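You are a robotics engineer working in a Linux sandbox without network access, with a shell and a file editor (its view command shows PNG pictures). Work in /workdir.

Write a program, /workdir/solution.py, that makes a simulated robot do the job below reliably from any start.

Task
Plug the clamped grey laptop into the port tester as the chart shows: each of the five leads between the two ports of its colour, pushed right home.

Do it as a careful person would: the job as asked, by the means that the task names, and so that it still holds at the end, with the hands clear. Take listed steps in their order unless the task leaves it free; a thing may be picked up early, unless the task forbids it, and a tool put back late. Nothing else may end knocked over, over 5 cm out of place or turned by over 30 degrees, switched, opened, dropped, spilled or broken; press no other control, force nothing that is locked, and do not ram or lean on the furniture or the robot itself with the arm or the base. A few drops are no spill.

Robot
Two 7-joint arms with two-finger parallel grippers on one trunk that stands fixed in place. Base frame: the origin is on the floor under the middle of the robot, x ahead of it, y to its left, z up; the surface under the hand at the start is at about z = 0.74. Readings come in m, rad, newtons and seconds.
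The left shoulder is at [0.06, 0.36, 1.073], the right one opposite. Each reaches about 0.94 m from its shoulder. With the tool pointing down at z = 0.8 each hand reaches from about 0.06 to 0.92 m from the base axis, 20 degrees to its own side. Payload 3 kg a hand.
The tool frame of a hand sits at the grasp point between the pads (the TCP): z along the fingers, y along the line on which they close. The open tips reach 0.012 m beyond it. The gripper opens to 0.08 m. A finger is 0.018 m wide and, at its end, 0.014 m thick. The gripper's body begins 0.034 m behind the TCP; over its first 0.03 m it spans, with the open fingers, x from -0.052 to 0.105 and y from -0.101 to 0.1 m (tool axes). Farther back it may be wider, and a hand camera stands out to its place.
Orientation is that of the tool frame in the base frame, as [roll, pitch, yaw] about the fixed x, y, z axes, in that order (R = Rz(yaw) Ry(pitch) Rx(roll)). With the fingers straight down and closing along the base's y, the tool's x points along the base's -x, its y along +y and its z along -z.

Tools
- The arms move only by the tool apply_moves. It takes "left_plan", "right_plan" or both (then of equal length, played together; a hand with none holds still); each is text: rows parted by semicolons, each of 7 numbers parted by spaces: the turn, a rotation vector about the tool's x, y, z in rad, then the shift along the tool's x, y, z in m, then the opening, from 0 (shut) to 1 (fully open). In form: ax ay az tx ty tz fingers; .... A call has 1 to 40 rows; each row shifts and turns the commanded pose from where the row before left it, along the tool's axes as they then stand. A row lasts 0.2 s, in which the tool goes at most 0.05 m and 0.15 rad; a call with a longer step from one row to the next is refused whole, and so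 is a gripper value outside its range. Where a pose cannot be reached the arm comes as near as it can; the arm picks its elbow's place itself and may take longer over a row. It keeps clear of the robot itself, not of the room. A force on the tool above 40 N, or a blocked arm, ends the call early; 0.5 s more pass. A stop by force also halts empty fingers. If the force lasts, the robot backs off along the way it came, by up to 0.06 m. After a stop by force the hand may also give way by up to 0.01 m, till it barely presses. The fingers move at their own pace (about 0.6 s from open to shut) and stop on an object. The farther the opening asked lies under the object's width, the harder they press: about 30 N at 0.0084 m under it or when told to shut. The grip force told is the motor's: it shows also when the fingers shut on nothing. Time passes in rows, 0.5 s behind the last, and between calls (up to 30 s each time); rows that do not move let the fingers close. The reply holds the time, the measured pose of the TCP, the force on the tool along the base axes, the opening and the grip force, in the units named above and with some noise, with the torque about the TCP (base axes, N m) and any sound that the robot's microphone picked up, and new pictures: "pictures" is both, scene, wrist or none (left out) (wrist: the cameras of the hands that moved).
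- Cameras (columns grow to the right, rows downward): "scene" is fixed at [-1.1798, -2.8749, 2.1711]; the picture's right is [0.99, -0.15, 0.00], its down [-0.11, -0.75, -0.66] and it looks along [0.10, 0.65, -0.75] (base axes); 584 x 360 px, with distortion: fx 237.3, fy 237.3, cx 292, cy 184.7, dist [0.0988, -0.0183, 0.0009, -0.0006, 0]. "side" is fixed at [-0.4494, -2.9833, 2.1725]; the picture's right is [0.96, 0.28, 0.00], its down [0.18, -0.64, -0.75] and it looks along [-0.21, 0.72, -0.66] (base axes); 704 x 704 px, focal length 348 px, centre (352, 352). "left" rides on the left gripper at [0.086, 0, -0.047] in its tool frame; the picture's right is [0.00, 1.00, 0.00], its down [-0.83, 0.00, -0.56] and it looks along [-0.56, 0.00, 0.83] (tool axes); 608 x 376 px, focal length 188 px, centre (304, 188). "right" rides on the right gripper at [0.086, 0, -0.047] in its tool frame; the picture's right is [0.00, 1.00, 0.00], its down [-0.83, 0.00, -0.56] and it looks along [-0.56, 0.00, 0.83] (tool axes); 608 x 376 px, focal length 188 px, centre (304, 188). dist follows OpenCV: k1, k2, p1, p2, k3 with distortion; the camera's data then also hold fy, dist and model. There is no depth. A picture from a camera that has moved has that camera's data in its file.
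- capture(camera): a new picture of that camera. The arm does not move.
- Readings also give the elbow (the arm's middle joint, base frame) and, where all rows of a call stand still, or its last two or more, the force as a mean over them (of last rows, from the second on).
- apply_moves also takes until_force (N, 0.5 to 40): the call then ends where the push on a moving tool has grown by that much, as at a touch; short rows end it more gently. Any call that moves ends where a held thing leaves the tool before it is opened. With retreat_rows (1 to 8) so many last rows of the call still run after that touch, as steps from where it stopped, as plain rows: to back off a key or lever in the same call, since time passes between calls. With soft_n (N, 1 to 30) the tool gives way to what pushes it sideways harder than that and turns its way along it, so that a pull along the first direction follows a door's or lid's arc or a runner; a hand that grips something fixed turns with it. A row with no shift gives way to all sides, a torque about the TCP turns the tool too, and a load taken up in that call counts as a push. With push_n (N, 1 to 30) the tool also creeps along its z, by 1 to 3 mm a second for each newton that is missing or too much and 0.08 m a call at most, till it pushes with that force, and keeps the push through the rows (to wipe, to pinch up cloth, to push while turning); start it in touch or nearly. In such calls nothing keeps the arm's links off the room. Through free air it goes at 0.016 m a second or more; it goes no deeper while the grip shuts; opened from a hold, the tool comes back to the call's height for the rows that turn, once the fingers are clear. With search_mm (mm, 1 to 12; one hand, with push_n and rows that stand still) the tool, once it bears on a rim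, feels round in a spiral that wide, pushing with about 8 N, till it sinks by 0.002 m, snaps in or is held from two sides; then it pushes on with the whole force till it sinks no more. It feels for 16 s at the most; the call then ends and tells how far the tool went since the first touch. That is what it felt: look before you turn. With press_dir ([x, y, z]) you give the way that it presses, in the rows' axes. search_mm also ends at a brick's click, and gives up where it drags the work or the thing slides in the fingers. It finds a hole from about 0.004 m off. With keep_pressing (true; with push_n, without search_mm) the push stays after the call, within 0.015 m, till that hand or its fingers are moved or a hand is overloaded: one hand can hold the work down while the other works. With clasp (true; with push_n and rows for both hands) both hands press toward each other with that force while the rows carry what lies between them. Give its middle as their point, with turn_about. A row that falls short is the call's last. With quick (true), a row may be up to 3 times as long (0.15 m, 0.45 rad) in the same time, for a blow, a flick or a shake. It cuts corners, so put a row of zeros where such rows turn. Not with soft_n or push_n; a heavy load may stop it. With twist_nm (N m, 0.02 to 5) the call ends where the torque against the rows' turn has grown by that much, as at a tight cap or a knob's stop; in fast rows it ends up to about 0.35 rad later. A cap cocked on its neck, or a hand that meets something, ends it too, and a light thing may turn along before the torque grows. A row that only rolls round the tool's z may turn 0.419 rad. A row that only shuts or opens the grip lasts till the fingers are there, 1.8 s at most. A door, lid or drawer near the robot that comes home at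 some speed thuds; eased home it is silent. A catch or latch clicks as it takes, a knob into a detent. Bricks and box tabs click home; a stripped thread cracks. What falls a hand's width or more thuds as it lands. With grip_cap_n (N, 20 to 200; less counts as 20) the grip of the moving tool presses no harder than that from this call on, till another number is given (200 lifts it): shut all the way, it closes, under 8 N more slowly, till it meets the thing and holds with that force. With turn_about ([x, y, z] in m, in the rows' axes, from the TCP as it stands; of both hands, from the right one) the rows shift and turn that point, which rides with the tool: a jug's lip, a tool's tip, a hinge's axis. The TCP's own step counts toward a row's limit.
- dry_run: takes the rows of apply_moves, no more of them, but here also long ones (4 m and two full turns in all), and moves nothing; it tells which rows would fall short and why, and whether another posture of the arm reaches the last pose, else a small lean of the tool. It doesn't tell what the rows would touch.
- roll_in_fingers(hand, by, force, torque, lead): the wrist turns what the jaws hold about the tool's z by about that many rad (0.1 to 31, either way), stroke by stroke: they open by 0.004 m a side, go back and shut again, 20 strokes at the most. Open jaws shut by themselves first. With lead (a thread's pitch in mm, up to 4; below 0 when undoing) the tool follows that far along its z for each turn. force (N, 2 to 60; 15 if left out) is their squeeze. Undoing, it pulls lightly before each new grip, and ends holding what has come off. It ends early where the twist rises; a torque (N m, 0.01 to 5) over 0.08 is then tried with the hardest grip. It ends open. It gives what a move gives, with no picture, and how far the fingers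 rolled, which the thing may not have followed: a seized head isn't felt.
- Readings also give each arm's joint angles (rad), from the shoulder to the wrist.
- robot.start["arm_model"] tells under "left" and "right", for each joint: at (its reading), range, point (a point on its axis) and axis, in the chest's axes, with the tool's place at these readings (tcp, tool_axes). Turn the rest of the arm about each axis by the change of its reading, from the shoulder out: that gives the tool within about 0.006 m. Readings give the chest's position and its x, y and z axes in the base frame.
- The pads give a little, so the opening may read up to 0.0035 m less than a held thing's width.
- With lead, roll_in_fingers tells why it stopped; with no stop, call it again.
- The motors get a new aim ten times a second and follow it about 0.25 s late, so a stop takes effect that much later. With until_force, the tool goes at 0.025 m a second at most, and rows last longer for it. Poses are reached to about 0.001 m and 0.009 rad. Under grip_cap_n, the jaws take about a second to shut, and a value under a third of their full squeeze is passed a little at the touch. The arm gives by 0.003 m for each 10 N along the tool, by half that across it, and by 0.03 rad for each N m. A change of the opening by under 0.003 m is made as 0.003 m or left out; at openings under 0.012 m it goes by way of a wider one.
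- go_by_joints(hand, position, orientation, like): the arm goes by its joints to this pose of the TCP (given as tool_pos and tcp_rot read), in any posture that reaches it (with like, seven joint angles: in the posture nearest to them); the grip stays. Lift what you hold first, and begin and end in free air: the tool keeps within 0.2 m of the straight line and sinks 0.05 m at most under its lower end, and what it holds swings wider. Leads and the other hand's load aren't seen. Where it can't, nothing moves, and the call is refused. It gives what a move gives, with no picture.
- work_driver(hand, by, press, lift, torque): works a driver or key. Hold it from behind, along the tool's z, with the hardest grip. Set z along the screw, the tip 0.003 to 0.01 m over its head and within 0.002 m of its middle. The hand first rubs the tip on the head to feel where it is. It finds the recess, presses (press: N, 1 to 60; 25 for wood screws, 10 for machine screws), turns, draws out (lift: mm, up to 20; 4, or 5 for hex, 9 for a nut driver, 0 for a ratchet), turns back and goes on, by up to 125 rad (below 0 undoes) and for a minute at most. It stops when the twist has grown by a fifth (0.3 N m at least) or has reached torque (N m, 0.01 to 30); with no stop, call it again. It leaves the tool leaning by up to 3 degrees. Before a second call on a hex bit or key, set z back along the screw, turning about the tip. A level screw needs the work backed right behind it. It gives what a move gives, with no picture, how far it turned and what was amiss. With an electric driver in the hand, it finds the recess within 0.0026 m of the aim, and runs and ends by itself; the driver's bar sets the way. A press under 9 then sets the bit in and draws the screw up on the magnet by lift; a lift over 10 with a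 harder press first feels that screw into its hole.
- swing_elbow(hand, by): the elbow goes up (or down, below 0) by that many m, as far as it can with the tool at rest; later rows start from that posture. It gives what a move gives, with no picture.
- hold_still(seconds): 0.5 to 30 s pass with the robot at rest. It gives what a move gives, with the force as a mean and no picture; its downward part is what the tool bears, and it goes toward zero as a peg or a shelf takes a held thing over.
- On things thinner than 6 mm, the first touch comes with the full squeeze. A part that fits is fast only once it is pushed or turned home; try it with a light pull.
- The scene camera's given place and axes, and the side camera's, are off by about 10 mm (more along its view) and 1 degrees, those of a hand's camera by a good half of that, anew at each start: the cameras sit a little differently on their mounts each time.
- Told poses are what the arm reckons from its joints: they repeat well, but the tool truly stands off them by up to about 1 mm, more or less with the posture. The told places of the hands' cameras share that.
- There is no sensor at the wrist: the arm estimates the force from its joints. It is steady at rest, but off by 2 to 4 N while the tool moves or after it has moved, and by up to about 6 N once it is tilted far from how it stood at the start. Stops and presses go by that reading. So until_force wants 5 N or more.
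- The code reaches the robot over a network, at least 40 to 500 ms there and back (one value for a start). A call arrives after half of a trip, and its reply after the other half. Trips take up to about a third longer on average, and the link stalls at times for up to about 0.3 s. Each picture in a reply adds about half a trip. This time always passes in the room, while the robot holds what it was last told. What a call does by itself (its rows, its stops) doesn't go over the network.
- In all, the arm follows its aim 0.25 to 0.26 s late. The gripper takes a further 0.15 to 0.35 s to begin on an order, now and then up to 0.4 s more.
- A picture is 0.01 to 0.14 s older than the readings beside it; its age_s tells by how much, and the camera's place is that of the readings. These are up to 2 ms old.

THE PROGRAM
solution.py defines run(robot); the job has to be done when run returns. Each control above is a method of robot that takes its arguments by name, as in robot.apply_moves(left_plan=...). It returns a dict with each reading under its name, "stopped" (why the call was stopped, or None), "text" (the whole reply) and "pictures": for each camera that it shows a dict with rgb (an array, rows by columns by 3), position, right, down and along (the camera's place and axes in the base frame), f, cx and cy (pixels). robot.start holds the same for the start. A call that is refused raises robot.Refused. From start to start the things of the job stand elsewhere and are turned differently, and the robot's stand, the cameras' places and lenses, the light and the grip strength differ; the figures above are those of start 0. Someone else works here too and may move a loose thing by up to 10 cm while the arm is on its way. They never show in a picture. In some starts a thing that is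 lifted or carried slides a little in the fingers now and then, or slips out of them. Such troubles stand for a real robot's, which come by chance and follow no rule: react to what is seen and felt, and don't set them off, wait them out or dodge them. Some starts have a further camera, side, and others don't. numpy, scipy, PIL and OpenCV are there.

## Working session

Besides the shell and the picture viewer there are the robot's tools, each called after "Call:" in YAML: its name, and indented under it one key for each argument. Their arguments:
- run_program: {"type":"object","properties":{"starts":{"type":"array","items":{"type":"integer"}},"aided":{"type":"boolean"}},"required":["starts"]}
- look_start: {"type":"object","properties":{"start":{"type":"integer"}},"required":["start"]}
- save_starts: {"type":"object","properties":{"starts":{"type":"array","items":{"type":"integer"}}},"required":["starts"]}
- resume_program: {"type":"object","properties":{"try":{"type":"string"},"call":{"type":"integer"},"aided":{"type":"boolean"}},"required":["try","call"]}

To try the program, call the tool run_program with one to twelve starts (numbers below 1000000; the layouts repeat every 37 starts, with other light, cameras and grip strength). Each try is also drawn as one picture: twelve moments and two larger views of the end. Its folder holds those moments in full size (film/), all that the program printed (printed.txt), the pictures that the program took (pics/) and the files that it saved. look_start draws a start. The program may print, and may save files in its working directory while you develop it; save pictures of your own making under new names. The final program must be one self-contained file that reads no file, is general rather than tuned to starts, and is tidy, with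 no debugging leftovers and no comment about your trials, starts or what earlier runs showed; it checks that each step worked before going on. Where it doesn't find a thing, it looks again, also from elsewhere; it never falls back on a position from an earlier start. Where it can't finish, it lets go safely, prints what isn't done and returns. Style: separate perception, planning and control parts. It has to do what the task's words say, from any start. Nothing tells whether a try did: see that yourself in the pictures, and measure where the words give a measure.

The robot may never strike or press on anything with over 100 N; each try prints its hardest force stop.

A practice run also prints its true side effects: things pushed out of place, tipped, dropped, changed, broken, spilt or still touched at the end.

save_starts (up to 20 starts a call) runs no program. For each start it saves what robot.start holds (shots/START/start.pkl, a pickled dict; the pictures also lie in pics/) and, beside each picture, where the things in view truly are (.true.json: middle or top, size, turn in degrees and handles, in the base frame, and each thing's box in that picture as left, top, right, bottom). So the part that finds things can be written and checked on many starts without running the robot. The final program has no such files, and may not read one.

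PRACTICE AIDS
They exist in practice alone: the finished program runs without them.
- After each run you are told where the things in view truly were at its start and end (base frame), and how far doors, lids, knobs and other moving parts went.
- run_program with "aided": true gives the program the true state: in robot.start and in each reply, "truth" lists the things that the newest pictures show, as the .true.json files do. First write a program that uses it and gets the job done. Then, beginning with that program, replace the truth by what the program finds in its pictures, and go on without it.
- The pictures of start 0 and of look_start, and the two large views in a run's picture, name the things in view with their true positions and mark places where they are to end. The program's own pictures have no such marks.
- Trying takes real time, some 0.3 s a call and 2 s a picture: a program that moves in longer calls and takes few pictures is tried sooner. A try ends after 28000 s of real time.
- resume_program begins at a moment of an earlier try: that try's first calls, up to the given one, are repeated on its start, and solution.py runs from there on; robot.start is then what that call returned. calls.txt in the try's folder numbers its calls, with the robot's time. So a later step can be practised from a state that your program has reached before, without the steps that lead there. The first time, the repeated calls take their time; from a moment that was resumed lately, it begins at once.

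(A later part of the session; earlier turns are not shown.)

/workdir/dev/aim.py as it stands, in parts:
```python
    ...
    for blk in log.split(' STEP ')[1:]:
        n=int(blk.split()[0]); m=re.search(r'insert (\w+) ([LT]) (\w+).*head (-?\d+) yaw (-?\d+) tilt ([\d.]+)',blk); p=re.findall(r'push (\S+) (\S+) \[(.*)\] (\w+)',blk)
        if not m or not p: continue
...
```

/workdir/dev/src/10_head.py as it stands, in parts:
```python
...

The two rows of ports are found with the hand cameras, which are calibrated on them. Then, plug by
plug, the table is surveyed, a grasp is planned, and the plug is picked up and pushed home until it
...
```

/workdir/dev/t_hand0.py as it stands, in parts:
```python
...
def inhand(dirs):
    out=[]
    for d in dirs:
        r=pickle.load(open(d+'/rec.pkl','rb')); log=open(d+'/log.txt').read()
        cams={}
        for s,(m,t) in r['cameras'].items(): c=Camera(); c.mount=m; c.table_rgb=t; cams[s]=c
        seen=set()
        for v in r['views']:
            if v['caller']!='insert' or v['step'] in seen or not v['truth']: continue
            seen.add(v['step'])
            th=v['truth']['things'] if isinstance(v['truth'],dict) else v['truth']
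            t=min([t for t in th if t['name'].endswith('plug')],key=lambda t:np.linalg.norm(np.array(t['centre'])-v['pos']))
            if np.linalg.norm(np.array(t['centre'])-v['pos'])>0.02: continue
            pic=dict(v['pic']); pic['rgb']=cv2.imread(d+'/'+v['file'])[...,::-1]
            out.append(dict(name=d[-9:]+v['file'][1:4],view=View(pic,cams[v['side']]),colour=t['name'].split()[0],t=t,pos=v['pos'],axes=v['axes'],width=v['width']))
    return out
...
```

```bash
        away = low.shifted((-max(back, 0.0), 0, 0))
        return [low, away, away.at_height(here.position[2] + height)]

    def lay_down(self, side, pose, height):
        """Carry what is held to a pose, this high above it, and lower it until it touches."""
        arms = self.arms
        if arms.move(side, pose.shifted(UP * height), pose.shifted(UP * 0.014), step=0.02):
            arms.move(side, pose.shifted(UP * -0.002), step=0.003, until_force=6)
        note('laid', arms.width(side), arms.reading['stopped'])
        return arms.width(side) > 0.001

    def park(self, step):
        side, height = step.grasp.side, 0.022 if step.action == 'drag' else 0.04
        return (self.arms.move(side, *self.lift_path(step, height), step=0.02)
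                and self.lay_down(side, step.parking, height))

    def square_up(self, grasp, colour):
        """Have the other hand set the plug right. Returns the new grasp, or None."""
        turn = NoseTurn(self.arms, grasp, colour, self.middle + (-0.19, 0.0, 0.17))
        done = turn.run()
        self.arms.move(turn.helper, self.RESTING_POSES[turn.helper])
        return turn.grasp if done else None

    def insert(self, step):
        """Carry the held plug to its port and seat it, or else lay it down again."""
        arms, grasp, device, colour = self.arms, step.grasp, step.device, step.plug.colour
        side, kind = grasp.side, KINDS[colour]
        height = self.middle[2] + self.CARRY_HEIGHT

        def holding():
            return arms.width(side) > 0.7 * kind.height

        arms.move(side, *self.lift_path(step, height - arms.position(side)[2]), step=0.025)
        for attempt in range(3):
            if holding() and (attempt or (grasp.width < kind.width and not kind.round_nose)):
                grasp = self.square_up(grasp, colour)
            if grasp is None or not holding():
                break
            work = PortWork(arms, grasp, device, colour)
            arms.move(side, *arms.route(side, work.pose(0.03), height), step=0.025)
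            note('carried', arms.width(side), arms.reading['stopped'], work)
            if not holding() or not arms.is_at(side, work.pose(0.03)):
                break
            if work.push_home():
                device.seated.add(colour)
                return True
            grasp = work.grasp
        if holding():
            arms.move(side, arms.pose(side).at_height(max(height, arms.position(side)[2])), step=0.025)
            self.lay_down(side, step.parking or step.grasp.pose, self.CARRY_HEIGHT)
        return False

    def check_ports(self):
        """Look at the ports from above and strike off those that have lost their plug. Returns how many."""
        self.arms.opening = dict.fromkeys(SIDES, FULL_OPENING)
        self.travel({side: Pose(device.centre + (-0.02, 0.0, 0.10)) for side, device in zip(SIDES, self.devices)})
        lost = 0
        for side, device in zip(SIDES, self.devices):
            view = self.arms.look(side)
            for colour in sorted(device.seated):
                if not shows_plug_in(view, device, colour) and self.try_seat(device, colour) is None:
                    device.seated.discard(colour)
                    lost += 1
        return lost

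    def try_seat(self, device, colour):
        """Push on a plug that should be seated. Returns whether it snapped, or None if it is gone."""
        side = serving_side(device, colour)
        grasp = squared_grasp(Grasp(side, Pose(np.zeros(3)), 0.0, 0.0, np.zeros(3), False, 0.0), colour)
        work = PortWork(self.arms, grasp, device, colour)
        above = work.pose(work.home_gap + 0.004)
        self.hover(side, above.shifted(UP * 0.03), KINDS[colour].width + 0.008)
        self.arms.move(side, above, step=0.004, until_force=10)
        snapped = work.push_firmly() if work.regrip() else None
        self.let_go(side)
        return snapped

    def mend(self, pulled, last_colour):
        """Find out which plugs have been pulled, and push home those that still hang in their ports."""
        pulled -= self.check_ports()
        seated = [(colour, device) for device in self.devices for colour in sorted(device.seated)]
        for colour, device in sorted(seated, key=lambda pair: pair[0] != last_colour):
            if pulled <= 0:
                break
            snapped = self.try_seat(device, colour)
            pulled -= snapped is not False
            if snapped is None:
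                device.seated.discard(colour)

    def work(self):
        for _ in range(self.MAX_STEPS):
            if not self.missing() and not self.check_ports():
                return
            step = self.next_step()
            if step is None:
                return
            done = self.pick(step) and (self.insert(step) if step.action == 'insert' else self.park(step))
            self.let_go(step.grasp.side)
            note('done', done, dict(+self.arms.sounds))
            if not (done and step.action == 'insert'):
                self.history.append((step, not done))
            if pulled := self.arms.heard('pop'):
                self.mend(pulled, step.plug.colour)

    def stand_clear(self):
        for side in SIDES:
            self.let_go(side)
        self.travel(self.RESTING_POSES)


def run(robot):
    job = Job(robot)
    if not job.find_devices():
        print('Not done: the ports were not found, so nothing was plugged in.')
        return
    try:
        job.work()
    except robot.Refused as refusal:
        print('A move was refused:', refusal)
    job.stand_clear()
    for colour, device in job.missing():
        print(f"Not done: the {colour} lead is not in the {'laptop' if device is job.devices[0] else 'tester'}.")
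E
sed -i 's/^FINGER_THICKNESS = 0.0145/FINGER_THICKNESS = 0.0145\nGRIP_GIVE = 0.0008/' dev/src/10_head.py
python3 - <<'E'
p='/workdir/dev/debug.py'; s=open(p).read()
s=s.replace("""def note(*words):
    job = _STATE['job']; t = job.arms.reading['t']
""","""def _true(side, colour, ref):
    job = _STATE['job']; arms = job.arms
    if not arms.robot.start.get('truth'): return ''
    arms.look(side); tr = _REC[-1]['truth']; th = tr['things'] if isinstance(tr, dict) else tr
    th = [t for t in th if t['name'].endswith('plug') and t['name'].startswith(colour)]
    if not th: return '{unseen}'
    t = min(th, key=lambda t: np.linalg.norm(np.array(t['centre']) - arms.position(side))); c = np.array(t['centre'])
    off = (c - arms.position(side)) @ frame(arms.pose(side).yaw) * 1000
    out = '{v%d hand %.0f %.0f p%d' % (len(_REC) - 1, off[0], off[2], t['tilt'] - 90)
    if ref is not None:
        out += ' port %.1f %.1f %.1f' % tuple((c - ref) * 1000)
    return out + ' ext%.0f}' % ((np.ptp(t['foot_top_z']) - KINDS[colour].height) * 1000)
def note(*words):
    job = _STATE['job']; t = job.arms.reading['t']
    last = words[-1]
    if isinstance(last, PortWork):
        text = job.arms.reading['text']; extra = []
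        if words[0] == 'search':
            _TXT.write(text + '\\n\\n'); _TXT.flush()
        if job.arms.sounds['snap']: extra = ['SNAP']
        words = [*words[:-1], *extra, _true(last.side, last.colour, last.device.port(last.colour) - last.ahead * last.kind.front)]
    elif isinstance(last, NoseTurn): words = [*words[:-1], _true(last.side, last.colour, None), 'j7', job.arms.reading[last.helper + '_joint angles'][6]]
    elif words[0] == 'grip': words = [*words[:-1], _true(last.grasp.side, last.plug.colour, None)]
    if words[0] == 'done':
        words = [*words, 'elbow', _STATE.pop('elbow', 0)]
""")
s=s.replace("_LOG = open('log.txt', 'w');","_LOG = open('log.txt', 'w'); _TXT = open('texts.txt', 'w');")
s=s.replace("'%s%.2f' % (p.colour[0], p.quality)","'%s%.2f' % (p.colour[0] if p.shape == KINDS[p.colour] else p.colour[0].upper(), p.quality)")
s=s.replace("_init = Job.__init__","""_play = Arms.play
def _play2(self, plans, **options):
    ok = _play(self, plans, **options); r = self.reading
    _STATE['elbow'] = max(_STATE.get('elbow', 0), r['left_elbow'][1])
    if r['stopped'] and not ('until_force' in options and 'changed by as much' in r['stopped']) and 'search_mm' not in options:
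        print('%6.1f' % r['t'], 'STOP', traceback.extract_stack()[-3].name, str(r['stopped'])[:160], file=_LOG, flush=True)
    if r.get('heard') and 'snap' not in str(r['heard']): print('%6.1f' % r['t'], 'HEARD', r['heard'], file=_LOG, flush=True)
    return ok
Arms.play = _play2
_init = Job.__init__""")
open(p,'w').write(s)
E
dev/build.sh dev/debug.py; wc -l dev/src/*.py
cat > dev/t_plan.py <<'E'
exec(open('/workdir/dev/lib.py').read())
def load(d):
    r=pickle.load(open(d+'/rec.pkl','rb')); cams={}
    for s,(m,t) in r['cameras'].items(): c=Camera(); c.mount=m; c.table_rgb=t; cams[s]=c
    def view(i):
        v=r['views'][i]; pic=dict(v['pic']); pic['rgb']=cv2.imread(d+'/'+v['file'])[...,::-1]
        return View(pic,cams[v['side']],[v['pos']+c@v['axes'].T for c in finger_corners(v['width'])])
    def devs(i): return [Device(c,y,k,set(s)) for (c,y,k),s in zip(r['devices'],r['views'][i]['seated'])]
    return r,view,devs
if __name__=='__main__':
  for d in sys.argv[1:]:
    r,view,devs=load(d)
    I=[i for i,v in enumerate(r['views']) if v['caller'] in('survey','<listcomp>','look_over_table') and v['side']=='left']
    for i in I[:18:2]:
        D=devs(i); t0=time.time(); sv=Survey([view(i),view(i+1)],D)
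        want=Counter(c for c in COLOURS for x in D if c not in x.seated)
        leads=[p for c,n in want.items() if (p:=sv.find_plugs(c,n,[]))]; t1=time.time()
        st=choose_step(leads,sv,D,[]); t2=time.time()
        hid=[p for c in want if (p:=sv.find_hidden_plugs(c))]; sh=choose_step(hid,sv,D,[])
        print(i,sum(want.values()),' '.join('%s%.2f' % (p.colour[0] if p.shape == KINDS[p.colour] else p.colour[0].upper(), p.quality) for p in sum(leads,[])),'%.1f %.1f %.1fs'%(t1-t0,t2-t1,time.time()-t2),st and (st.action,st.plug.colour,st.grasp.side,round(st.cost,1)),sh and (sh.plug.colour,round(sh.cost,1)))
E
python3 dev/t_plan.py runs/011_start1 runs/011_start6
```

```text
  126 dev/src/10_head.py
  243 dev/src/20_view.py
  195 dev/src/30_table.py
  263 dev/src/40_plan.py
  112 dev/src/60_arm.py
  158 dev/src/65_port.py
  276 dev/src/70_job.py
 1373 total
12 10 y0.96 y0.95 b0.98 b0.98 r0.96 r0.96 w0.95 w0.94 g0.96 g0.96 0.6 0.3 3.9s ('insert', 'blue', 'right', 1.0) ('blue', np.float64(5.1))
19 10 y0.95 y0.94 b0.98 b0.96 r0.96 r0.96 w0.94 w0.94 g0.97 g0.95 0.6 0.3 3.8s ('insert', 'blue', 'left', 0.7) ('white', np.float64(5.4))
27 9 y0.96 y0.95 b0.86 r0.96 r0.96 w0.95 w0.92 g0.96 g0.96 0.7 0.1 7.1s ('insert', 'blue', 'left', 0.3) ('white', np.float64(5.5))
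37 7 y0.91 r0.95 r0.92 w0.94 w0.92 g0.97 g0.96 0.5 0.1 8.6s ('insert', 'yellow', 'left', 2.5) ('white', np.float64(5.4))
45 6 r0.87 r0.78 w0.95 w0.90 g0.96 g0.96 0.8 0.8 6.6s ('drag', 'red', 'left', 2.9) ('white', np.float64(5.5))
50 6 r0.93 r0.80 W0.86 w0.75 g0.97 g0.96 1.2 0.4 17.3s ('insert', 'red', 'right', 0.2) ('green', np.float64(5.1))
55 6 r0.91 r0.84 W0.85 w0.84 g0.96 g0.96 1.1 0.4 19.1s ('insert', 'red', 'right', 0.0) ('green', np.float64(5.1))
63 5 r0.84 W0.85 w0.84 g0.96 g0.96 1.1 0.8 15.2s ('drag', 'red', 'right', 3.5) ('green', np.float64(5.1))
69 5 r0.96 W0.85 w0.84 g0.96 g0.96 0.8 0.1 5.9s ('insert', 'red', 'left', 0.0) ('red', 5.2)
12 10 y0.96 y0.95 b0.99 b0.97 r0.98 r0.96 w0.96 w0.93 g0.96 g0.96 0.5 0.3 14.0s ('park', 'blue', 'left', 2.8) ('red', np.float64(5.2))
20 9 y0.95 y0.94 b0.98 w0.95 w0.93 g0.96 g0.95 1.0 0.1 3.6s ('insert', 'blue', 'left', 1.0) ('blue', 5.4)
30 7 y0.94 r0.67 R0.66 w0.96 w0.93 g0.96 g0.95 0.9 0.3 12.7s ('drag', 'yellow', 'left', np.float64(3.1)) ('red', np.float64(5.5))
38 6 R0.67 r0.67 w0.96 w0.94 g0.96 g0.95 0.9 1.2 5.8s ('drag', 'red', 'left', 3.4) ('red', np.float64(5.5))
44 6 r0.98 r0.92 w0.96 w0.93 g0.96 g0.95 0.4 0.4 15.3s ('insert', 'red', 'right', 0.2) ('white', np.float64(5.1))
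54 4 w0.95 w0.93 g0.96 g0.95 0.4 0.4 8.4s ('insert', 'white', 'right', 0.6) ('white', np.float64(5.1))
64 3 W0.90 g0.96 g0.95 0.4 0.1 6.1s ('insert', 'white', 'left', 1.5) ('white', 5.0)
72 3 w0.88 g0.96 g0.95 0.4 0.1 6.3s ('insert', 'white', 'left', 2.3) ('white', 5.1)
78 3 w0.90 g0.95 g0.93 0.3 0.1 7.8s ('insert', 'white', 'left', 0.3) ('white', 5.2)
```

Call:
run_program:
  starts: [0,13,6,1]
  aided: true

```text
start 0: the program ran to its end; ended at 399 s after 220 calls; force stops 0; side effects: none; picture: runs/017_start0/film.png
truly, at the start (base frame, m): yellow power lead middle [0.622, 0.183, 0.743]; yellow power plug middle [0.666, 0.049, 0.745], turned -170.0 degrees; yellow power plug middle [0.628, 0.042, 0.745], turned -170.0 degrees; blue network lead middle [0.669, -0.258, 0.743]; blue network plug middle [0.671, -0.115, 0.747], turned 7.0 degrees; blue network plug middle [0.633, -0.12, 0.747], turned 7.0 degrees; red screen lead middle [0.514, 0.058, 0.743]; red screen plug middle [0.529, -0.08, 0.745], turned -180.0 degrees; red screen plug middle [0.491, -0.08, 0.745], turned -180.0 degrees; white data lead middle [0.449, -0.322, 0.743]; white data plug middle [0.498, -0.19, 0.745], turned -12.0 degrees; white data plug middle [0.461, -0.182, 0.745], turned -12.0 degrees; green sound lead middle [0.533, 0.234, 0.742]; green sound plug middle [0.495, 0.096, 0.745], turned 157.0 degrees; green sound plug middle [0.46, 0.111, 0.745], turned 157.0 degrees
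truly, at the end (base frame, m): yellow power lead middle [0.615, 0.036, 0.768]; yellow power plug middle [0.714, 0.21, 0.792], turned -89.0 degrees; yellow power plug middle [0.714, -0.138, 0.792], turned -90.0 degrees; blue network lead middle [0.596, 0.037, 0.762]; blue network plug middle [0.716, -0.095, 0.792], turned -90.0 degrees; blue network plug middle [0.716, 0.168, 0.792], turned -89.0 degrees; red screen lead middle [0.633, -0.066, 0.772]; red screen plug middle [0.713, -0.263, 0.792], turned -92.0 degrees; red screen plug middle [0.713, 0.126, 0.792], turned -90.0 degrees; white data lead middle [0.594, -0.048, 0.767]; white data plug middle [0.713, -0.179, 0.792], turned -92.0 degrees; white data plug middle [0.713, 0.084, 0.792], turned -89.0 degrees; green sound lead middle [0.597, -0.086, 0.768]; green sound plug middle [0.717, 0.042, 0.792], turned -90.0 degrees; green sound plug middle [0.717, -0.222, 0.792], turned -90.0 degrees

start 13: the program ran to its end; ended at 959 s after 580 calls; force stops 0; side effects: none; picture: runs/017_start13/film.png
truly, at the start (base frame, m): yellow power lead middle [0.581, 0.169, 0.743]; yellow power plug middle [0.662, 0.053, 0.745], turned -153.0 degrees; yellow power plug middle [0.628, 0.036, 0.745], turned -153.0 degrees; blue network lead middle [0.694, -0.125, 0.794]; blue network plug middle [0.683, -0.014, 0.747], turned 29.0 degrees; blue network plug middle [0.65, -0.032, 0.747], turned 29.0 degrees; red screen lead middle [0.452, 0.191, 0.743]; red screen plug middle [0.513, 0.065, 0.745], turned -162.0 degrees; red screen plug middle [0.476, 0.053, 0.745], turned -162.0 degrees; white data lead middle [0.547, -0.3, 0.743]; white data plug middle [0.492, -0.171, 0.745], turned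 31.0 degrees; white data plug middle [0.459, -0.19, 0.745], turned 31.0 degrees; green sound lead middle [0.494, 0.133, 0.744]; green sound plug middle [0.564, 0.011, 0.745], turned -157.0 degrees; green sound plug middle [0.529, -0.004, 0.745], turned -157.0 degrees; port test chart middle [0.885, -0.235, 0.873], turned -91.0 degrees
truly, at the end (base frame, m): yellow power lead middle [0.59, 0.034, 0.769]; yellow power plug middle [0.664, -0.137, 0.792], turned -91.0 degrees; yellow power plug middle [0.663, 0.21, 0.792], turned -88.0 degrees; blue network lead middle [0.548, 0.056, 0.765]; blue network plug middle [0.666, -0.095, 0.792], turned 88.0 degrees; blue network plug middle [0.666, 0.168, 0.792], turned -89.0 degrees; red screen lead middle [0.578, -0.069, 0.773]; red screen plug middle [0.663, 0.126, 0.792], turned -90.0 degrees; red screen plug middle [0.663, -0.263, 0.792], turned -90.0 degrees; white data lead middle [0.563, -0.048, 0.771]; white data plug middle [0.663, 0.084, 0.792], turned -90.0 degrees; white data plug middle [0.663, -0.18, 0.793], turned -90.0 degrees; green sound lead middle [0.55, -0.091, 0.767]; green sound plug middle [0.667, 0.042, 0.792], turned -96.0 degrees; green sound plug middle [0.667, -0.222, 0.792], turned -90.0 degrees

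start 6: the program ran to its end; ended at 403 s after 273 calls; force stops 0; side effects: none; picture: runs/017_start6/film.png
truly, at the start (base frame, m): yellow power lead middle [0.763, 0.239, 0.743]; yellow power plug middle [0.704, 0.111, 0.745], turned 147.0 degrees; yellow power plug middle [0.672, 0.132, 0.745], turned 147.0 degrees; blue network lead middle [0.741, -0.183, 0.743]; blue network plug middle [0.729, -0.041, 0.747], turned 13.0 degrees; blue network plug middle [0.692, -0.049, 0.747], turned 13.0 degrees; red screen lead middle [0.634, 0.234, 0.743]; red screen plug middle [0.61, 0.096, 0.745], turned 163.0 degrees; red screen plug middle [0.574, 0.107, 0.745], turned 163.0 degrees; white data lead middle [0.565, -0.172, 0.743]; white data plug middle [0.572, -0.031, 0.745], turned 5.0 degrees; white data plug middle [0.534, -0.034, 0.745], turned 5.0 degrees; green sound lead middle [0.491, 0.339, 0.742]; green sound plug middle [0.53, 0.201, 0.745], turned -172.0 degrees; green sound plug middle [0.492, 0.196, 0.745], turned -172.0 degrees
truly, at the end (base frame, m): yellow power lead middle [0.668, 0.189, 0.771]; yellow power plug middle [0.764, 0.36, 0.792], turned -127.0 degrees; yellow power plug middle [0.764, 0.012, 0.792], turned -91.0 degrees; blue network lead middle [0.65, 0.193, 0.762]; blue network plug middle [0.766, 0.054, 0.792], turned -91.0 degrees; blue network plug middle [0.766, 0.318, 0.792], turned -90.0 degrees; red screen lead middle [0.69, 0.083, 0.779]; red screen plug middle [0.763, -0.114, 0.792], turned -91.0 degrees; red screen plug middle [0.763, 0.276, 0.792], turned -89.0 degrees; white data lead middle [0.643, 0.1, 0.768]; white data plug middle [0.763, -0.03, 0.793], turned -90.0 degrees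; white data plug middle [0.763, 0.234, 0.792], turned -89.0 degrees; green sound lead middle [0.645, 0.061, 0.771]; green sound plug middle [0.767, 0.192, 0.792], turned -90.0 degrees; green sound plug middle [0.767, -0.072, 0.792], turned -90.0 degrees

start 1: the program ran to its end; ended at 1473 s after 963 calls; force stops 0; side effects: none; picture: runs/017_start1/film.png
truly, at the start (base frame, m): yellow power lead middle [0.449, 0.113, 0.743]; yellow power plug middle [0.494, -0.011, 0.745], turned -149.0 degrees; yellow power plug middle [0.461, -0.03, 0.745], turned -149.0 degrees; blue network lead middle [0.403, -0.223, 0.745]; blue network plug middle [0.503, -0.12, 0.747], turned -35.0 degrees; blue network plug middle [0.474, -0.1, 0.747], turned -30.0 degrees; red screen lead middle [0.383, 0.167, 0.743]; red screen plug middle [0.424, 0.033, 0.745], turned -170.0 degrees; red screen plug middle [0.387, 0.026, 0.745], turned -170.0 degrees; white data lead middle [0.355, -0.226, 0.744]; white data plug middle [0.4, -0.093, 0.745], turned -17.0 degrees; port test chart middle [0.786, -0.235, 0.873], turned -90.0 degrees
truly, at the end (base frame, m): yellow power lead middle [0.499, 0.048, 0.776]; yellow power plug middle [0.564, 0.21, 0.792], turned -90.0 degrees; yellow power plug middle [0.564, -0.138, 0.792], turned -91.0 degrees; blue network lead middle [0.449, 0.034, 0.761]; blue network plug middle [0.566, -0.096, 0.792], turned -91.0 degrees; blue network plug middle [0.566, 0.168, 0.792], turned -89.0 degrees; red screen lead middle [0.425, 0.053, 0.76]; red screen plug middle [0.563, 0.126, 0.792], turned -89.0 degrees; red screen plug middle [0.297, 0.076, 0.751], turned -114.0 degrees; white data lead middle [0.446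, -0.045, 0.764]; white data plug middle [0.563, -0.179, 0.792], turned -91.0 degrees; white data plug middle [0.563, 0.084, 0.792], turned -90.0 degrees; green sound lead middle [0.447, -0.089, 0.766]; green sound plug middle [0.567, 0.042, 0.792], turned -90.0 degrees; green sound plug middle [0.567, -0.222, 0.792], turned -90.0 degrees; port test chart middle [0.786, -0.235, 0.873], turned -90.0 degrees
Not done: the red lead is not in the tester.
```

```bash
cd /workdir && cat > dev/brief.py <<'E'
import sys,re
# one line per step; usage: brief.py [-b] dirs   (-b: only steps with trouble)
args=sys.argv[1:]; bad='-b' in args; args=[a for a in args if a!='-b']
def tr(l,port=True):
    m=re.search(r'\{v(\d+) hand (\S+) (\S+) p(\S+)(?: port (\S+) (\S+) (\S+))? ext(\S+)\}',l)
    if not m: return ''
    g=m.groups()
    return '(%s,%s p%s%s%s)'%(g[1],g[2],g[3],' e'+g[7] if abs(int(g[7]))>1 else '',' @%.0f,%.0f,%.0f'%tuple(map(float,g[4:7])) if g[4] and port else '')
for f in args:
    print('==',f); out=''; lines=[]
    for l in open(f+'/log.txt'):
        w=l.split()
        if len(w)<2: continue
        if w[1]=='STEP': lines.append(out); out='%2s v%s n%d'%(w[2],w[4],len(w)-5)
        elif w[0] in('insert','park','drag'): out+=' %s %s %s %s %s h%s y%s t%s c%s'%(w[0][:4],w[1][:3],w[2],w[3][0],re.sub(r'\s+',' ',re.search(r'\[.*\]',l).group().replace('0.','.')),w[w.index('head')+1],w[w.index('yaw')+1],w[w.index('tilt')+1][-2:],'%.1f'%float(w[-1]))
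        elif w[1]=='close': out+=' q%.2f'%float(w[3])
        elif w[1]=='down':
            z=float(re.search(r'\[(.*)\]',l).group(1).split()[2])
            if z>3: out+=' H%.0f'%z
        elif w[1]=='grip': out+=' g%.1f'%(float(w[2])*1000)+tr(l)
        elif w[1]=='carried': out+=' c%.1f'%(float(w[2])*1000)+tr(l,False)
        elif w[1] in('search','firm','behind','rock','regrip'): out+=' '+w[1][:4]+('!' if 'SNAP' in l else tr(l))
        elif w[1]=='caught': out+=' caught'+re.search(r'\[(.*?)\]',l).group(0)
        elif w[1] in('nose','turned'): out+=' %s%.1f/%.1f'%(w[1][0].upper(),float(w[2])*1000,float(w[3])*1000)+(tr(l) if w[1]=='turned' else '')
        elif w[1]=='laid': out+=' laid%.1f'%(float(w[2])*1000)
        elif w[1]=='done': out+=(' OK' if w[2]=='True' else ' FAIL')+(' POP' if 'pop' in l else '')+(' ELBOW'+w[-1] if float(w[-1])>0.44 else '')
        elif w[1]=='port': out+=' <port %s %s>'%(w[2],w[3]) if float(w[3])<0.8 else ''
        elif w[1] in('opening','calibrated'): pass
        else: out+=' <'+' '.join(w[1:])[:130]+'>'
    lines.append(out)
    for o in lines:
        if o and not(bad and o.endswith('OK') and not re.search(r'caught| N\d|<',o)): print(o)
E
python3 dev/brief.py runs/017_start0 runs/017_start6; python3 dev/brief.py -b runs/017_start13 | cut -c1-420; head -c 1300 runs/017_start0/texts.txt
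```

```text
== runs/017_start0
 1 v14 n10 inse blu L l [-.094 -.094] h96 y60 t0 c1.8 q0.97 g14.2(7,-6 p0) c14.2(5,-5 p0) sear! OK
 2 v20 n9 inse blu T r [-.044 -.088] h6 y-12 t.3 c1.6 q0.97 g14.1(6,-9 p0) c14.1(6,-9 p-1) sear! OK
 3 v26 n8 inse yel T r [-.098 .07] h-81 y-72 t0 c0.9 q0.95 g11.2(3,-7 p0) c11.2(2,-9 p0) sear! OK
 4 v32 n5 inse yel L l [-.05 .075] h-27 y-18 t.3 c0.6 q0.98 g11.2(5,-9 p1) c11.2(4,-10 p0) sear! OK
 5 v38 n6 inse red T r [-.159 -.039] h-66 y-66 t0 c1.2 q0.68 g20.3(-1,-7 p0) c20.2(-1,-8 p0) sear! OK
 6 v44 n5 inse red L l [-.188 -.029] h-9 y-9 t0 c0.2 q0.98 g20.2(1,-6 p0) c20.2(0,-7 p0) sear! OK
 7 v50 n4 inse whi T r [-.231 -.163] h78 y78 t0 c0.7 q0.96 g16.2(1,-8 p0) c16.2(1,-9 p0) sear! OK
 8 v56 n3 inse whi L r [-.269 -.154] h78 y78 t.3 c0.9 q0.93 g16.2(3,-10 p0) c16.2(2,-10 p0) sear! OK
 9 v62 n2 inse gre L l [-.232 .124] h-114 y-114 t0 c0.0 q0.97 g9.1(4,-8 p0) c9.1(5,-8 p0) sear! OK
10 v68 n1 park gre T l [-.267 .139] h-111 y-111 t0 c1.3 q0.97 g9.1(3,-8 p0) laid9.1 OK
11 v72 n1 inse gre T r [-.25 .126] h-15 y-15 t0 c0.1 q0.96 g9.8(4,-8 p0 e2) c9.8(3,-7 p0 e2) sear! OK
== runs/017_start6
 1 v14 n10 park blu L l [-.084 -.172] h102 y-33 t.3 c2.9 q0.95 H4 g14.3(-4,-11 p0) laid14.3 OK
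 2 v18 n10 inse blu L l [-.13 -.115] h48 y48 t0 c0.0 q0.96 g14.3(4,-7 p0) c14.3(3,-7 p0) sear! OK
 3 v24 n9 inse blu T l [-.041 -.159] h-33 y-15 t.3 c1.1 q0.97 g14.3(4,-8 p0) c14.3(4,-7 p0) sear! OK
 4 v30 n7 inse yel T l [-.105 .009] h-123 y-114 t.3 c0.6 q0.83 g11.1(5,-10 p0) c11.1(6,-11 p0) sear! OK
 5 v36 n6 drag yel L l [-.065 -.022] h-36 y-33 t0 c3.7 g2.6(38,-7 p-2 e2) laid2.6 OK
 6 v39 n5 inse yel L l [-.101 .048] h0 y0 t0 c0.4 q0.93 g11.2(1,-7 p-4 e3) c11.2(0,-6 p-3 e3) sear(-0,-6 p-5 e4 @-2,1,3) caught[-5.9 -1.4] N4.4/11.2 T4.4/10.4(3,-2 p11 e10) c10.4(3,-3 p0) sear! OK
 7 v50 n5 drag red T l [-.173 -.004] h-156 y-104 t0 c3.6 g3.2(72,-9 p0) laid3.1 OK
 8 v53 n6 inse red T r [-.229 -.021] h-39 y-39 t15 c0.4 q0.98 g20.1(1,-9 p0) c20.1(1,-9 p1) sear! OK
 9 v59 n5 inse red L l [-.184 -.025] h-24 y-24 t0 c1.6 q0.97 g20.2(1,-7 p0) c20.2(1,-8 p1) sear! OK
10 v65 n4 inse whi T r [-.205 -.154] h96 y96 t.3 c0.6 q0.93 g16.0(1,-11 p0) c16.0(2,-11 p0) sear! OK
11 v71 n3 inse whi L l [-.244 -.155] h90 y63 t0 c0.4 q0.88 g16.3(6,-8 p0) c16.2(7,-8 p0) sear! OK
12 v77 n2 inse gre L l [-.248 .079] h-84 y-84 t0 c0.2 q0.97 g9.2(3,-8 p0) c9.2(4,-9 p0) sear! OK
13 v83 n1 inse gre T r [-.286 .073] h-81 y-45 t15 c1.3 q0.96 g9.2(5,-9 p1) c9.2(5,-9 p1 e2) sear! OK
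== runs/017_start13
 1 v14 n9 inse blu L r [-.027 -.005] h117 y90 t15 c3.3 q0.97 H11 H11 H11 FAIL
 5 v30 n8 inse blu T r [-.12 -.124] h-51 y-51 t0 c0.1 q0.97 g14.4(2,-5 p10 e8) c14.4(1,-4 p10 e8) sear(1,-5 p6 e4 @-6,-0,-1) caught[-7.3 0.3] N10.7/14.4 T10.7/13.3(5,1 p71 e35) N7.0/13.3 T7.0/14.4(5,1 p71 e35) c14.4(3,-5 p0) sear! OK
 9 v55 n7 inse yel T r [-.079 .092] h-27 y-9 t15 c0.8 <STOP travel stopped in row 10 (left hand): the arm was blocked (forearm on something outside); the commanded pose is now the measu> q0.93 g11.1(3,-8 p-1) c11.1(2,-8 p-1 e2) sear! OK
10 v61 n6 drag gre L l [-.113 .037] h-66 y-81 t0 c3.2 g3.0(98,-8 p0) <HEARD pop> laid3.0 OK POP <port blue 0.03716>
11 v66 n7 inse blu L l [-.106 .169] h21 y21 t0 c0.2 q0.95 g13.3(2,-4 p0) N7.0/13.3 T7.0/14.4(3,-4 p11 e9) c14.4(2,-4 p0) sear! OK
12 v74 n6 inse gre L l [-.137 .108] h3 y12 t0 c0.4 q0.91 g9.2(3,-6 p-8 e7) c9.2(3,-6 p-8 e6) sear(3,-5 p-7 e6 @-7,0,5) caught[-6 -1.7] N2.2/9.2 T2.2/9.2(3,-3 p12 e9) c9.2(2,-4 p0) sear! OK
13 v85 n5 inse gre T r [-.147 .022] h-63 y-63 t0 c3.6 <STOP travel stopped in row 9 (left hand): the arm was blocked (forearm on something outside); the commanded pose is now the measur> <hover not reached stop 9 (left hand): the arm was blocked (forearm on somethin> FAIL
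15 v91 n5 inse gre T r [-.167 -.01] h-24 y-24 t0 c0.3 <STOP travel stopped in row 9 (left hand): the arm was blocked (forearm on something outside); the commanded pose is now the measur> q0.99 g9.2(2,-8 p0) c9.2(2,-8 p0) sear! OK
16 v97 n4 inse red L l [-.162 .086] h-72 y-27 t0 c2.5 q0.97 H5 g28.1(1,-11 p0) FAIL
17 v101 n4 park red L l [-.16 .086] h-63 y-27 t0 c2.7 q0.98 g28.5(0,-8 p0) FAIL
20 v114 n3 inse red T r [-.198 .083] h-57 y-57 t0 c2.9 <STOP travel stopped in row 9 (left hand): the arm was blocked (forearm on something outside); the commanded pose is now the measur> <hover not reached stop 9 (left hand): the arm was blocked (forearm on somethin> FAIL
22 v119 n3 inse red T r [-.246 .036] h-27 y-18 t0 c1.1 <STOP travel stopped in row 8 (left hand): the arm was blocked (forearm on something outside); the commanded pose is now the measur> <hover not reached stop 8 (left hand): the arm was blocked (forearm on somethin> FAIL
24 v125 n3 inse red T r [-.25 .086] h-3 y-3 t0 c1.1 <STOP travel stopped in row 8 (left hand): the arm was blocked (forearm on something outside); the commanded pose is now the measur> <hover not reached stop 8 (left hand): the arm was blocked (forearm on somethin> FAIL
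27 v134 n3 park red T r [-.24 .013] h-18 y162 t0 c3.0 <STOP travel stopped in row 9 (left hand): the arm was blocked (forearm on something outside); the commanded pose is now the measur> <hover not reached stop 9 (left hand): the arm was blocked (forearm on somethin> FAIL
28 v136 n3 inse red T r [-.239 .013] h-21 y-21 t0 c3.4 <STOP travel stopped in row 9 (left hand): the arm was blocked (forearm on something outside); the commanded pose is now the measur> q0.98 g20.4(-0,-6 p0) c20.4(-0,-7 p0) sear! OK
29 v142 n2 inse whi L r [-.218 -.163] h123 y123 t15 c1.2 <STOP travel stopped in row 9 (left hand): the arm was blocked (forearm on something outside); the commanded pose is now the measur> <hover not reached stop 9 (left hand): the arm was blocked (forearm on somethin> FAIL
30 v144 n2 inse whi T r [-.185 -.143] h120 y120 t0 c1.2 <STOP travel stopped in row 9 (left hand): the arm was blocked (forearm on something outside); the commanded pose is now the measur> <hover not reached stop 9 (left hand): the arm was blocked (forearm on somethin> FAIL
31 v146 n2 park whi L r [-.218 -.163] h120 y120 t0 c2.4 <STOP travel stopped in row 10 (left hand): the arm was blocked; the commanded pose is now the measured one> <hover not reached stop 10 (left hand): the arm was blocked; the commanded pose> FAIL
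32 v148 n2 park whi T r [-.185 -.143] h120 y120 t0 c2.6 <STOP travel stopped in row 10 (left hand): the arm was blocked (forearm on something outside); the commanded pose is now the measu> <hover not reached stop 10 (left hand): the arm was blocked (forearm on somethi> FAIL
33 v150 n2 drag whi T r [-.185 -.143] h120 y120 t0 c2.5 g3.0(38,-8 p0) laid3.0 <HEARD thud> OK
34 v153 n2 inse whi L l [-.242 -.121] h27 y27 t0 c0.9 q0.85 g10.0(-2,-1 p-16 e19) N3.3/10.0 T3.3/16.3(2,-5 p12 e9) c16.3(1,-5 p1) sear! OK
t: 50.0
left_tool_pos: [0.7104, 0.1681, 0.7986]
left_tcp_rot: [3.136, -0.019, -3.141]
left_ft_force: [-2.8, 0.4, 0.2]
left_mean force: [-11.59, 0.15, 2.38]
left_torque: [-0.02, -0.16, 0.14]
left_grip_width: 0.0142
left_grip_force: 30.0
left_joint angles: [0.005, 0.806, 0.321, 1.642, -0.335, 0.77, 0.482]
left_elbow: [0.3421, 0.3321, 1.2349]
right_tool_pos: [0.4996, -0.3302, 1.2496]
right_tcp_rot: [3.142, 0.0, 3.142]
right_ft_force: [0.7, 1.1, -0.2]
right_mean force: [0.7, 1.13, -1.22]
right_torque: [-0.17, 0.08, 0.0]
right_grip_width: 0.0298
right_grip_force: 0.1
right_joint angles: [-0.599, -0.436, 0.52, 1.991, 0.211, 1.534, -0.127]
right_elbow: [0.027, -0.2881, 1.39]
left joints allow a turn about the tool's z of: [4.538, -2.269]
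the left tool went since the first touch: [0.0091, -0.0004, 0.0003]
chest position: [0.0002, 0.0, 1.073]
chest axes: [[1.0, 0.0, 0.0], [0.0, 1.0, 0.0], [0.0, 0.0, 1.0]]
heard: snap
stopped in row 3 (left hand): it sank and bears again, or is held from two sides; the commanded pose is now the measured one

t: 81.0
left_tool_pos: [0.4997, 0.2804, 1.2502]
left_tcp_rot: [-3.141, 0.0, -3.136]
left_ft_force: [-2.1, -0.7, -0.1]
left_mean force: [-2.06, -0.31, -0.98]
left_torque: [0.12, -0.1, -0.14]
left_grip_width: 0.0302
left_grip_force: 0.0
left_joint angles
```

```bash
cd /workdir && python3 dev/brief.py -b runs/017_start1 | sed 's/stopped in row//g; s/the commanded pose[^>]*//g; s/<hover not reached[^>]*>/NOHOVER/g; s/(left hand): the arm was blocked/Lblk/g; s/on something outside//g' | cut -c1-330 | head -40; cat runs/017_start*/texts.txt | grep -E "^(stopped|heard)" | sed 's/in row [0-9]* ([a-z]* hand)//' | paste -sd' ' | sed 's/one /one\n/g' | sort | uniq -c; grep -o "elbow [0-9.]*" runs/017_start13/log.txt | cut -d' ' -f2 | paste -sd' '
```

```text
== runs/017_start1
 1 v14 n10 inse blu L r [-.103 -.073] h60 y60 t15 c1.6 q0.97 g14.1(4,-7 p0) <STOP insert  5 (right hand): the held thing left the tool; > FAIL
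 2 v18 n10 drag blu L l [-.092 -.078] h48 y50 t0 c2.8 g2.1(39,-6 p0) laid2.1 OK <HEARD thud>
12 v66 n4 inse red L l [-.187 .117] h-12 y-57 t0 c2.1 q0.81 g28.8(3,-4 p-7 e9) FAIL
13 v70 n4 park red L l [-.191 .114] h-15 y-51 t0 c2.7 q0.85 g27.7(-1,-4 p-7 e9) FAIL
17 v86 n3 inse red T r [-.203 -.087] h18 y18 t0 c0.2 q0.98 g19.9(1,-7 p0) c19.9(1,-7 p0) sear(0,-7 p-6 e5 @-3,-0,3) caught[-7 -1.8] N12.8/19.9 T12.8/10.3(4,-3 p72 e38) N3.2/10.3 <STOP turn_once  7 (left hand): the held thing left the tool; > <HEARD thud> T0.0/0.0(75,-158 p-16 e18) FAIL
18 v97 n3 inse red T r [-.185 .068] h168 y141 t0 c3.0 q0.78 FAIL
19 v100 n2 inse gre L l [-.256 .108] h-90 y-90 t0 c0.2 q0.96 g9.0(4,-8 p0) <STOP insert  5 (left hand): the held thing left the tool; > FAIL
22 v116 n0
23 v118 n0
24 v120 n0
25 v122 n0
26 v122 n6 drag red T l [-.068 .004] h26 y-7 t0 c9.4 H5 g0.0(-35,-7 p-14 e16) FAIL
27 v125 n0
28 v127 n0
29 v129 n0
30 v131 n0
32 v134 n1 inse red T r [-.204 .241] h144 y144 t0 c0.5 q0.92 g20.2(-4,-5 p0 e10) c20.2(-4,-5 p1 e10) sear(-5,-9 p8 e16 @-8,-2,10) caught[-0.7 4.2] N3.2/10.3 T3.2/20.2(3,-5 p75 e36) c19.9(-4,-6 p7 e6) sear(-4,-6 p3 e3 @-1,-0,-0) caught[-7.3 -0.8] N12.6/19.9 T12.6/10.3(2,-6 p72 e39) N0.0/10.3 laid10.3 <HEARD thud> FAIL
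33 v149 n0
34 v151 n1 inse red T r [-.282 .109] h15 y-30 t0 c5.3 NOHOVER FAIL
35 v153 n1 park red T r [-.282 .11] h162 y144 t0 c2.0 NOHOVER FAIL
36 v155 n1 inse red T r [-.282 .11] h159 y141 t0 c2.3 NOHOVER FAIL
37 v157 n1 drag red T r [-.282 .11] h159 y163 t0 c3.2 NOHOVER FAIL
38 v159 n1 park red T l [-.282 .11] h162 y-27 t0 c3.4 NOHOVER FAIL
39 v161 n1 drag red T l [-.281 .104] h165 y-3 t0 c4.6 NOHOVER FAIL
40 v163 n1 inse red T r [-.28 .104] h165 y156 t0 c5.6
41 v165 n1 park red T l [-.281 .104] h162 y-45 t0 c5.5
42 v167 n1 park red T l [-.281 .104] h162 y-45 t0 c5.7
43 v169 n1 park red T r [-.281 .104] h162 y126 t0 c5.6
44 v169 n6 drag red T r [-.29 .153] h85 y88 t0 c7.3 NOHOVER FAIL
45 v171 n1 drag red T r [-.281 .103] h165 y152 t0 c6.0
46 v173 n1 inse red T r [-.281 .106] h156 y138 t0 c5.8
47 v175 n1 inse red T r [-.282 .106] h156 y129 t0 c5.7
48 v177 n1 inse red T r [-.282 .106] h156 y129 t0 c5.8
49 v177 n6 drag red T l [-.045 .133] h34 y39 t0 c8.0 NOHOVER FAIL
50 v179 n1 drag red T r [-.281 .104] h162 y152 t0 c6.0
51 v181 n1 drag red T r [-.281 .104] h162 y152 t0 c6.0
52 v183 n1 drag red T r [-.28 .104] h162 y152 t0 c6.0
53 v185 n1 drag red T r [-.28 .104] h162 y151 t0 c6.0
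54 v185 n6 drag red T l [-.046 .141] h45 y37 t0 c8.4 NOHOVER FAIL
     40 heard: snap stopped : it sank and bears again, or is held from two sides; the commanded pose is now the measured one
      5 stopped : it sank and bears again, or is held from two sides; the commanded pose is now the measured one
0.3921 0.352 0.3511 0.343 0.3419 0.3179 0.249 0.254 0.4241 0.2529 0.2403 0.2429 0.435 0.226 0.435 0.2221 0.2239 0.2211 0.2109 0.427 0.2349 0.4372 0.2241 0.437 0.2081 0.211 0.4291 0.431 0.436 0.4231 0.4309 0.4269 0.43 0.2489 0.4301
```

View /workdir/runs/017_start13/film.png

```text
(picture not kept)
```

```bash
cd /workdir && cut -c1-170 runs/012_start6/log.txt | head -22; grep -B3 "hover not" runs/017_start1/log.txt | cut -c1-200 | head -12; python3 - <<'E'
import cv2,numpy as np
d='runs/017_start1'
rows=[np.hstack([cv2.resize(cv2.imread(f'{d}/map{n:02d}.png'),(640,269),interpolation=cv2.INTER_AREA) for n in ns]) for ns in ((12,14,18),(19,22,32),(33,34,35))]
cv2.imwrite('view/a.png',np.vstack(rows))
E
```

```text
l 0.45 0.13 0.9 0 -0.3 err 0.001 0 elbow [0.17 0.31 1.38] max 0.31 [0.23 0.13 0.26 2.35 0.13 0.93 0.4 ] 
l 0.36 0.33 1.02 0 0 err 0.002 0 elbow [-0.1   0.37  1.36] max 0.37 [ 0.06 -0.75  0.03  2.88  0.04  1.01  0.06] 
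l 0.45 0.13 0.9 0 -0.3 err 0.001 0 elbow [0.17 0.31 1.38] max 0.31 [0.22 0.14 0.27 2.36 0.13 0.93 0.4 ] 
l 0.33 0.0 0.85 0 0 err 0.001 0 elbow [0.16 0.27 1.37] max 0.27 [ 0.52  0.17  0.38  2.56 -0.16  0.43  1.04] 
l 0.33 0.0 0.85 -90 0 err 0.0 0 elbow [0.17 0.28 1.37] max 0.28 [ 0.3   0.18  0.59  2.56 -0.26  0.44 -0.46] 
l 0.33 0.0 0.85 40 0 err 0.001 0 elbow [0.15 0.27 1.37] max 0.28 [ 0.62  0.16  0.29  2.57 -0.1   0.43  1.69] 
l 0.45 0.13 0.9 0 -0.3 err 0.0 0 elbow [0.17 0.31 1.38] max 0.31 [0.26 0.14 0.23 2.35 0.14 0.93 0.39] 
l 0.36 0.33 1.02 0 0 err 0.001 0 elbow [-0.1   0.37  1.36] max 0.37 [ 0.08 -0.76  0.02  2.88  0.02  1.01  0.09] 
l 0.45 0.13 0.9 0 -0.3 err 0.0 0 elbow [0.17 0.31 1.38] max 0.31 [0.25 0.13 0.24 2.36 0.14 0.92 0.39] 
l 0.47 0.17 0.85 -150 0 err 0.001 0 elbow [0.19 0.33 1.37] max 0.33 [ 0.    0.17  0.41  2.56 -0.16  0.44 -2.06] 
l 0.45 0.13 0.9 0 -0.3 err 0.001 0 elbow [0.17 0.31 1.38] max 0.32 [0.25 0.13 0.24 2.36 0.14 0.92 0.39] 
l 0.36 0.33 1.02 0 0 err 0.002 0 elbow [-0.1   0.37  1.36] max 0.37 [ 0.08 -0.76  0.03  2.88  0.02  1.02  0.08] 
l 0.45 0.13 0.9 0 -0.3 err 0.002 0 elbow [0.17 0.31 1.38] max 0.31 [0.24 0.13 0.25 2.35 0.14 0.93 0.4 ] 
l 0.5 -0.1 0.85 60 0 err 0.001 0 elbow [0.23 0.2  1.3 ] max 0.25 [ 0.74  0.56  0.07  1.88 -0.06  0.71  1.9 ] 
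l 0.55 0.2 0.85 0 0 err 0.001 0 elbow [0.23 0.32 1.35] max 0.32 [ 0.14  0.29  0.16  2.35 -0.09  0.5   0.38] 
l 0.45 0.13 0.9 0 -0.3 err 0.0 0 elbow [0.17 0.31 1.38] max 0.31 [0.2  0.13 0.3  2.36 0.12 0.93 0.41] 
l 0.45 0.25 1.1 0 0 err 0.001 0 elbow [-0.01  0.35  1.39] max 0.35 [ 0.1  -0.46  0.16  2.46  0.08  1.15  0.2 ] 
l 0.45 0.13 0.9 0 -0.3 err 0.002 0 elbow [0.18 0.31 1.38] max 0.31 [0.19 0.14 0.29 2.35 0.12 0.93 0.41] 
l 0.3 0.1 0.85 -110 0 err 0.0 0 elbow [0.1  0.31 1.39] max 0.31 [ 0.42 -0.07  0.43  2.88  0.07  0.32 -1.15] 
l 0.45 0.13 0.9 0 -0.3 err 0.001 0 elbow [0.17 0.31 1.37] max 0.31 [0.2  0.14 0.29 2.35 0.13 0.93 0.4 ] 
t: 69.2
left_tool_pos: [0.4503, 0.1307, 0.8999]
 761.7 STEP 33 pic 149 
 764.0 STEP 34 pic 151 R0.76 
     insert red T right at [-0.282 0.109] head 15 yaw -30 tilt 0 open 0.045 cost 4.27 5.3
 766.8 hover not reached None
 768.9 done False {} elbow 0.1992
 770.2 STEP 35 pic 153 r0.90 
     park red T right at [-0.282 0.11] head 162 yaw 144 tilt 0 open 0.039 cost 0.49 1.97
 772.2 hover not reached None
 774.5 done False {} elbow 0.211
 776.3 STEP 36 pic 155 r0.90 
     insert red T right at [-0.282 0.11] head 159 yaw 141 tilt 0 open 0.039 cost 0.51 2.26
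 779.4 hover not reached None
```

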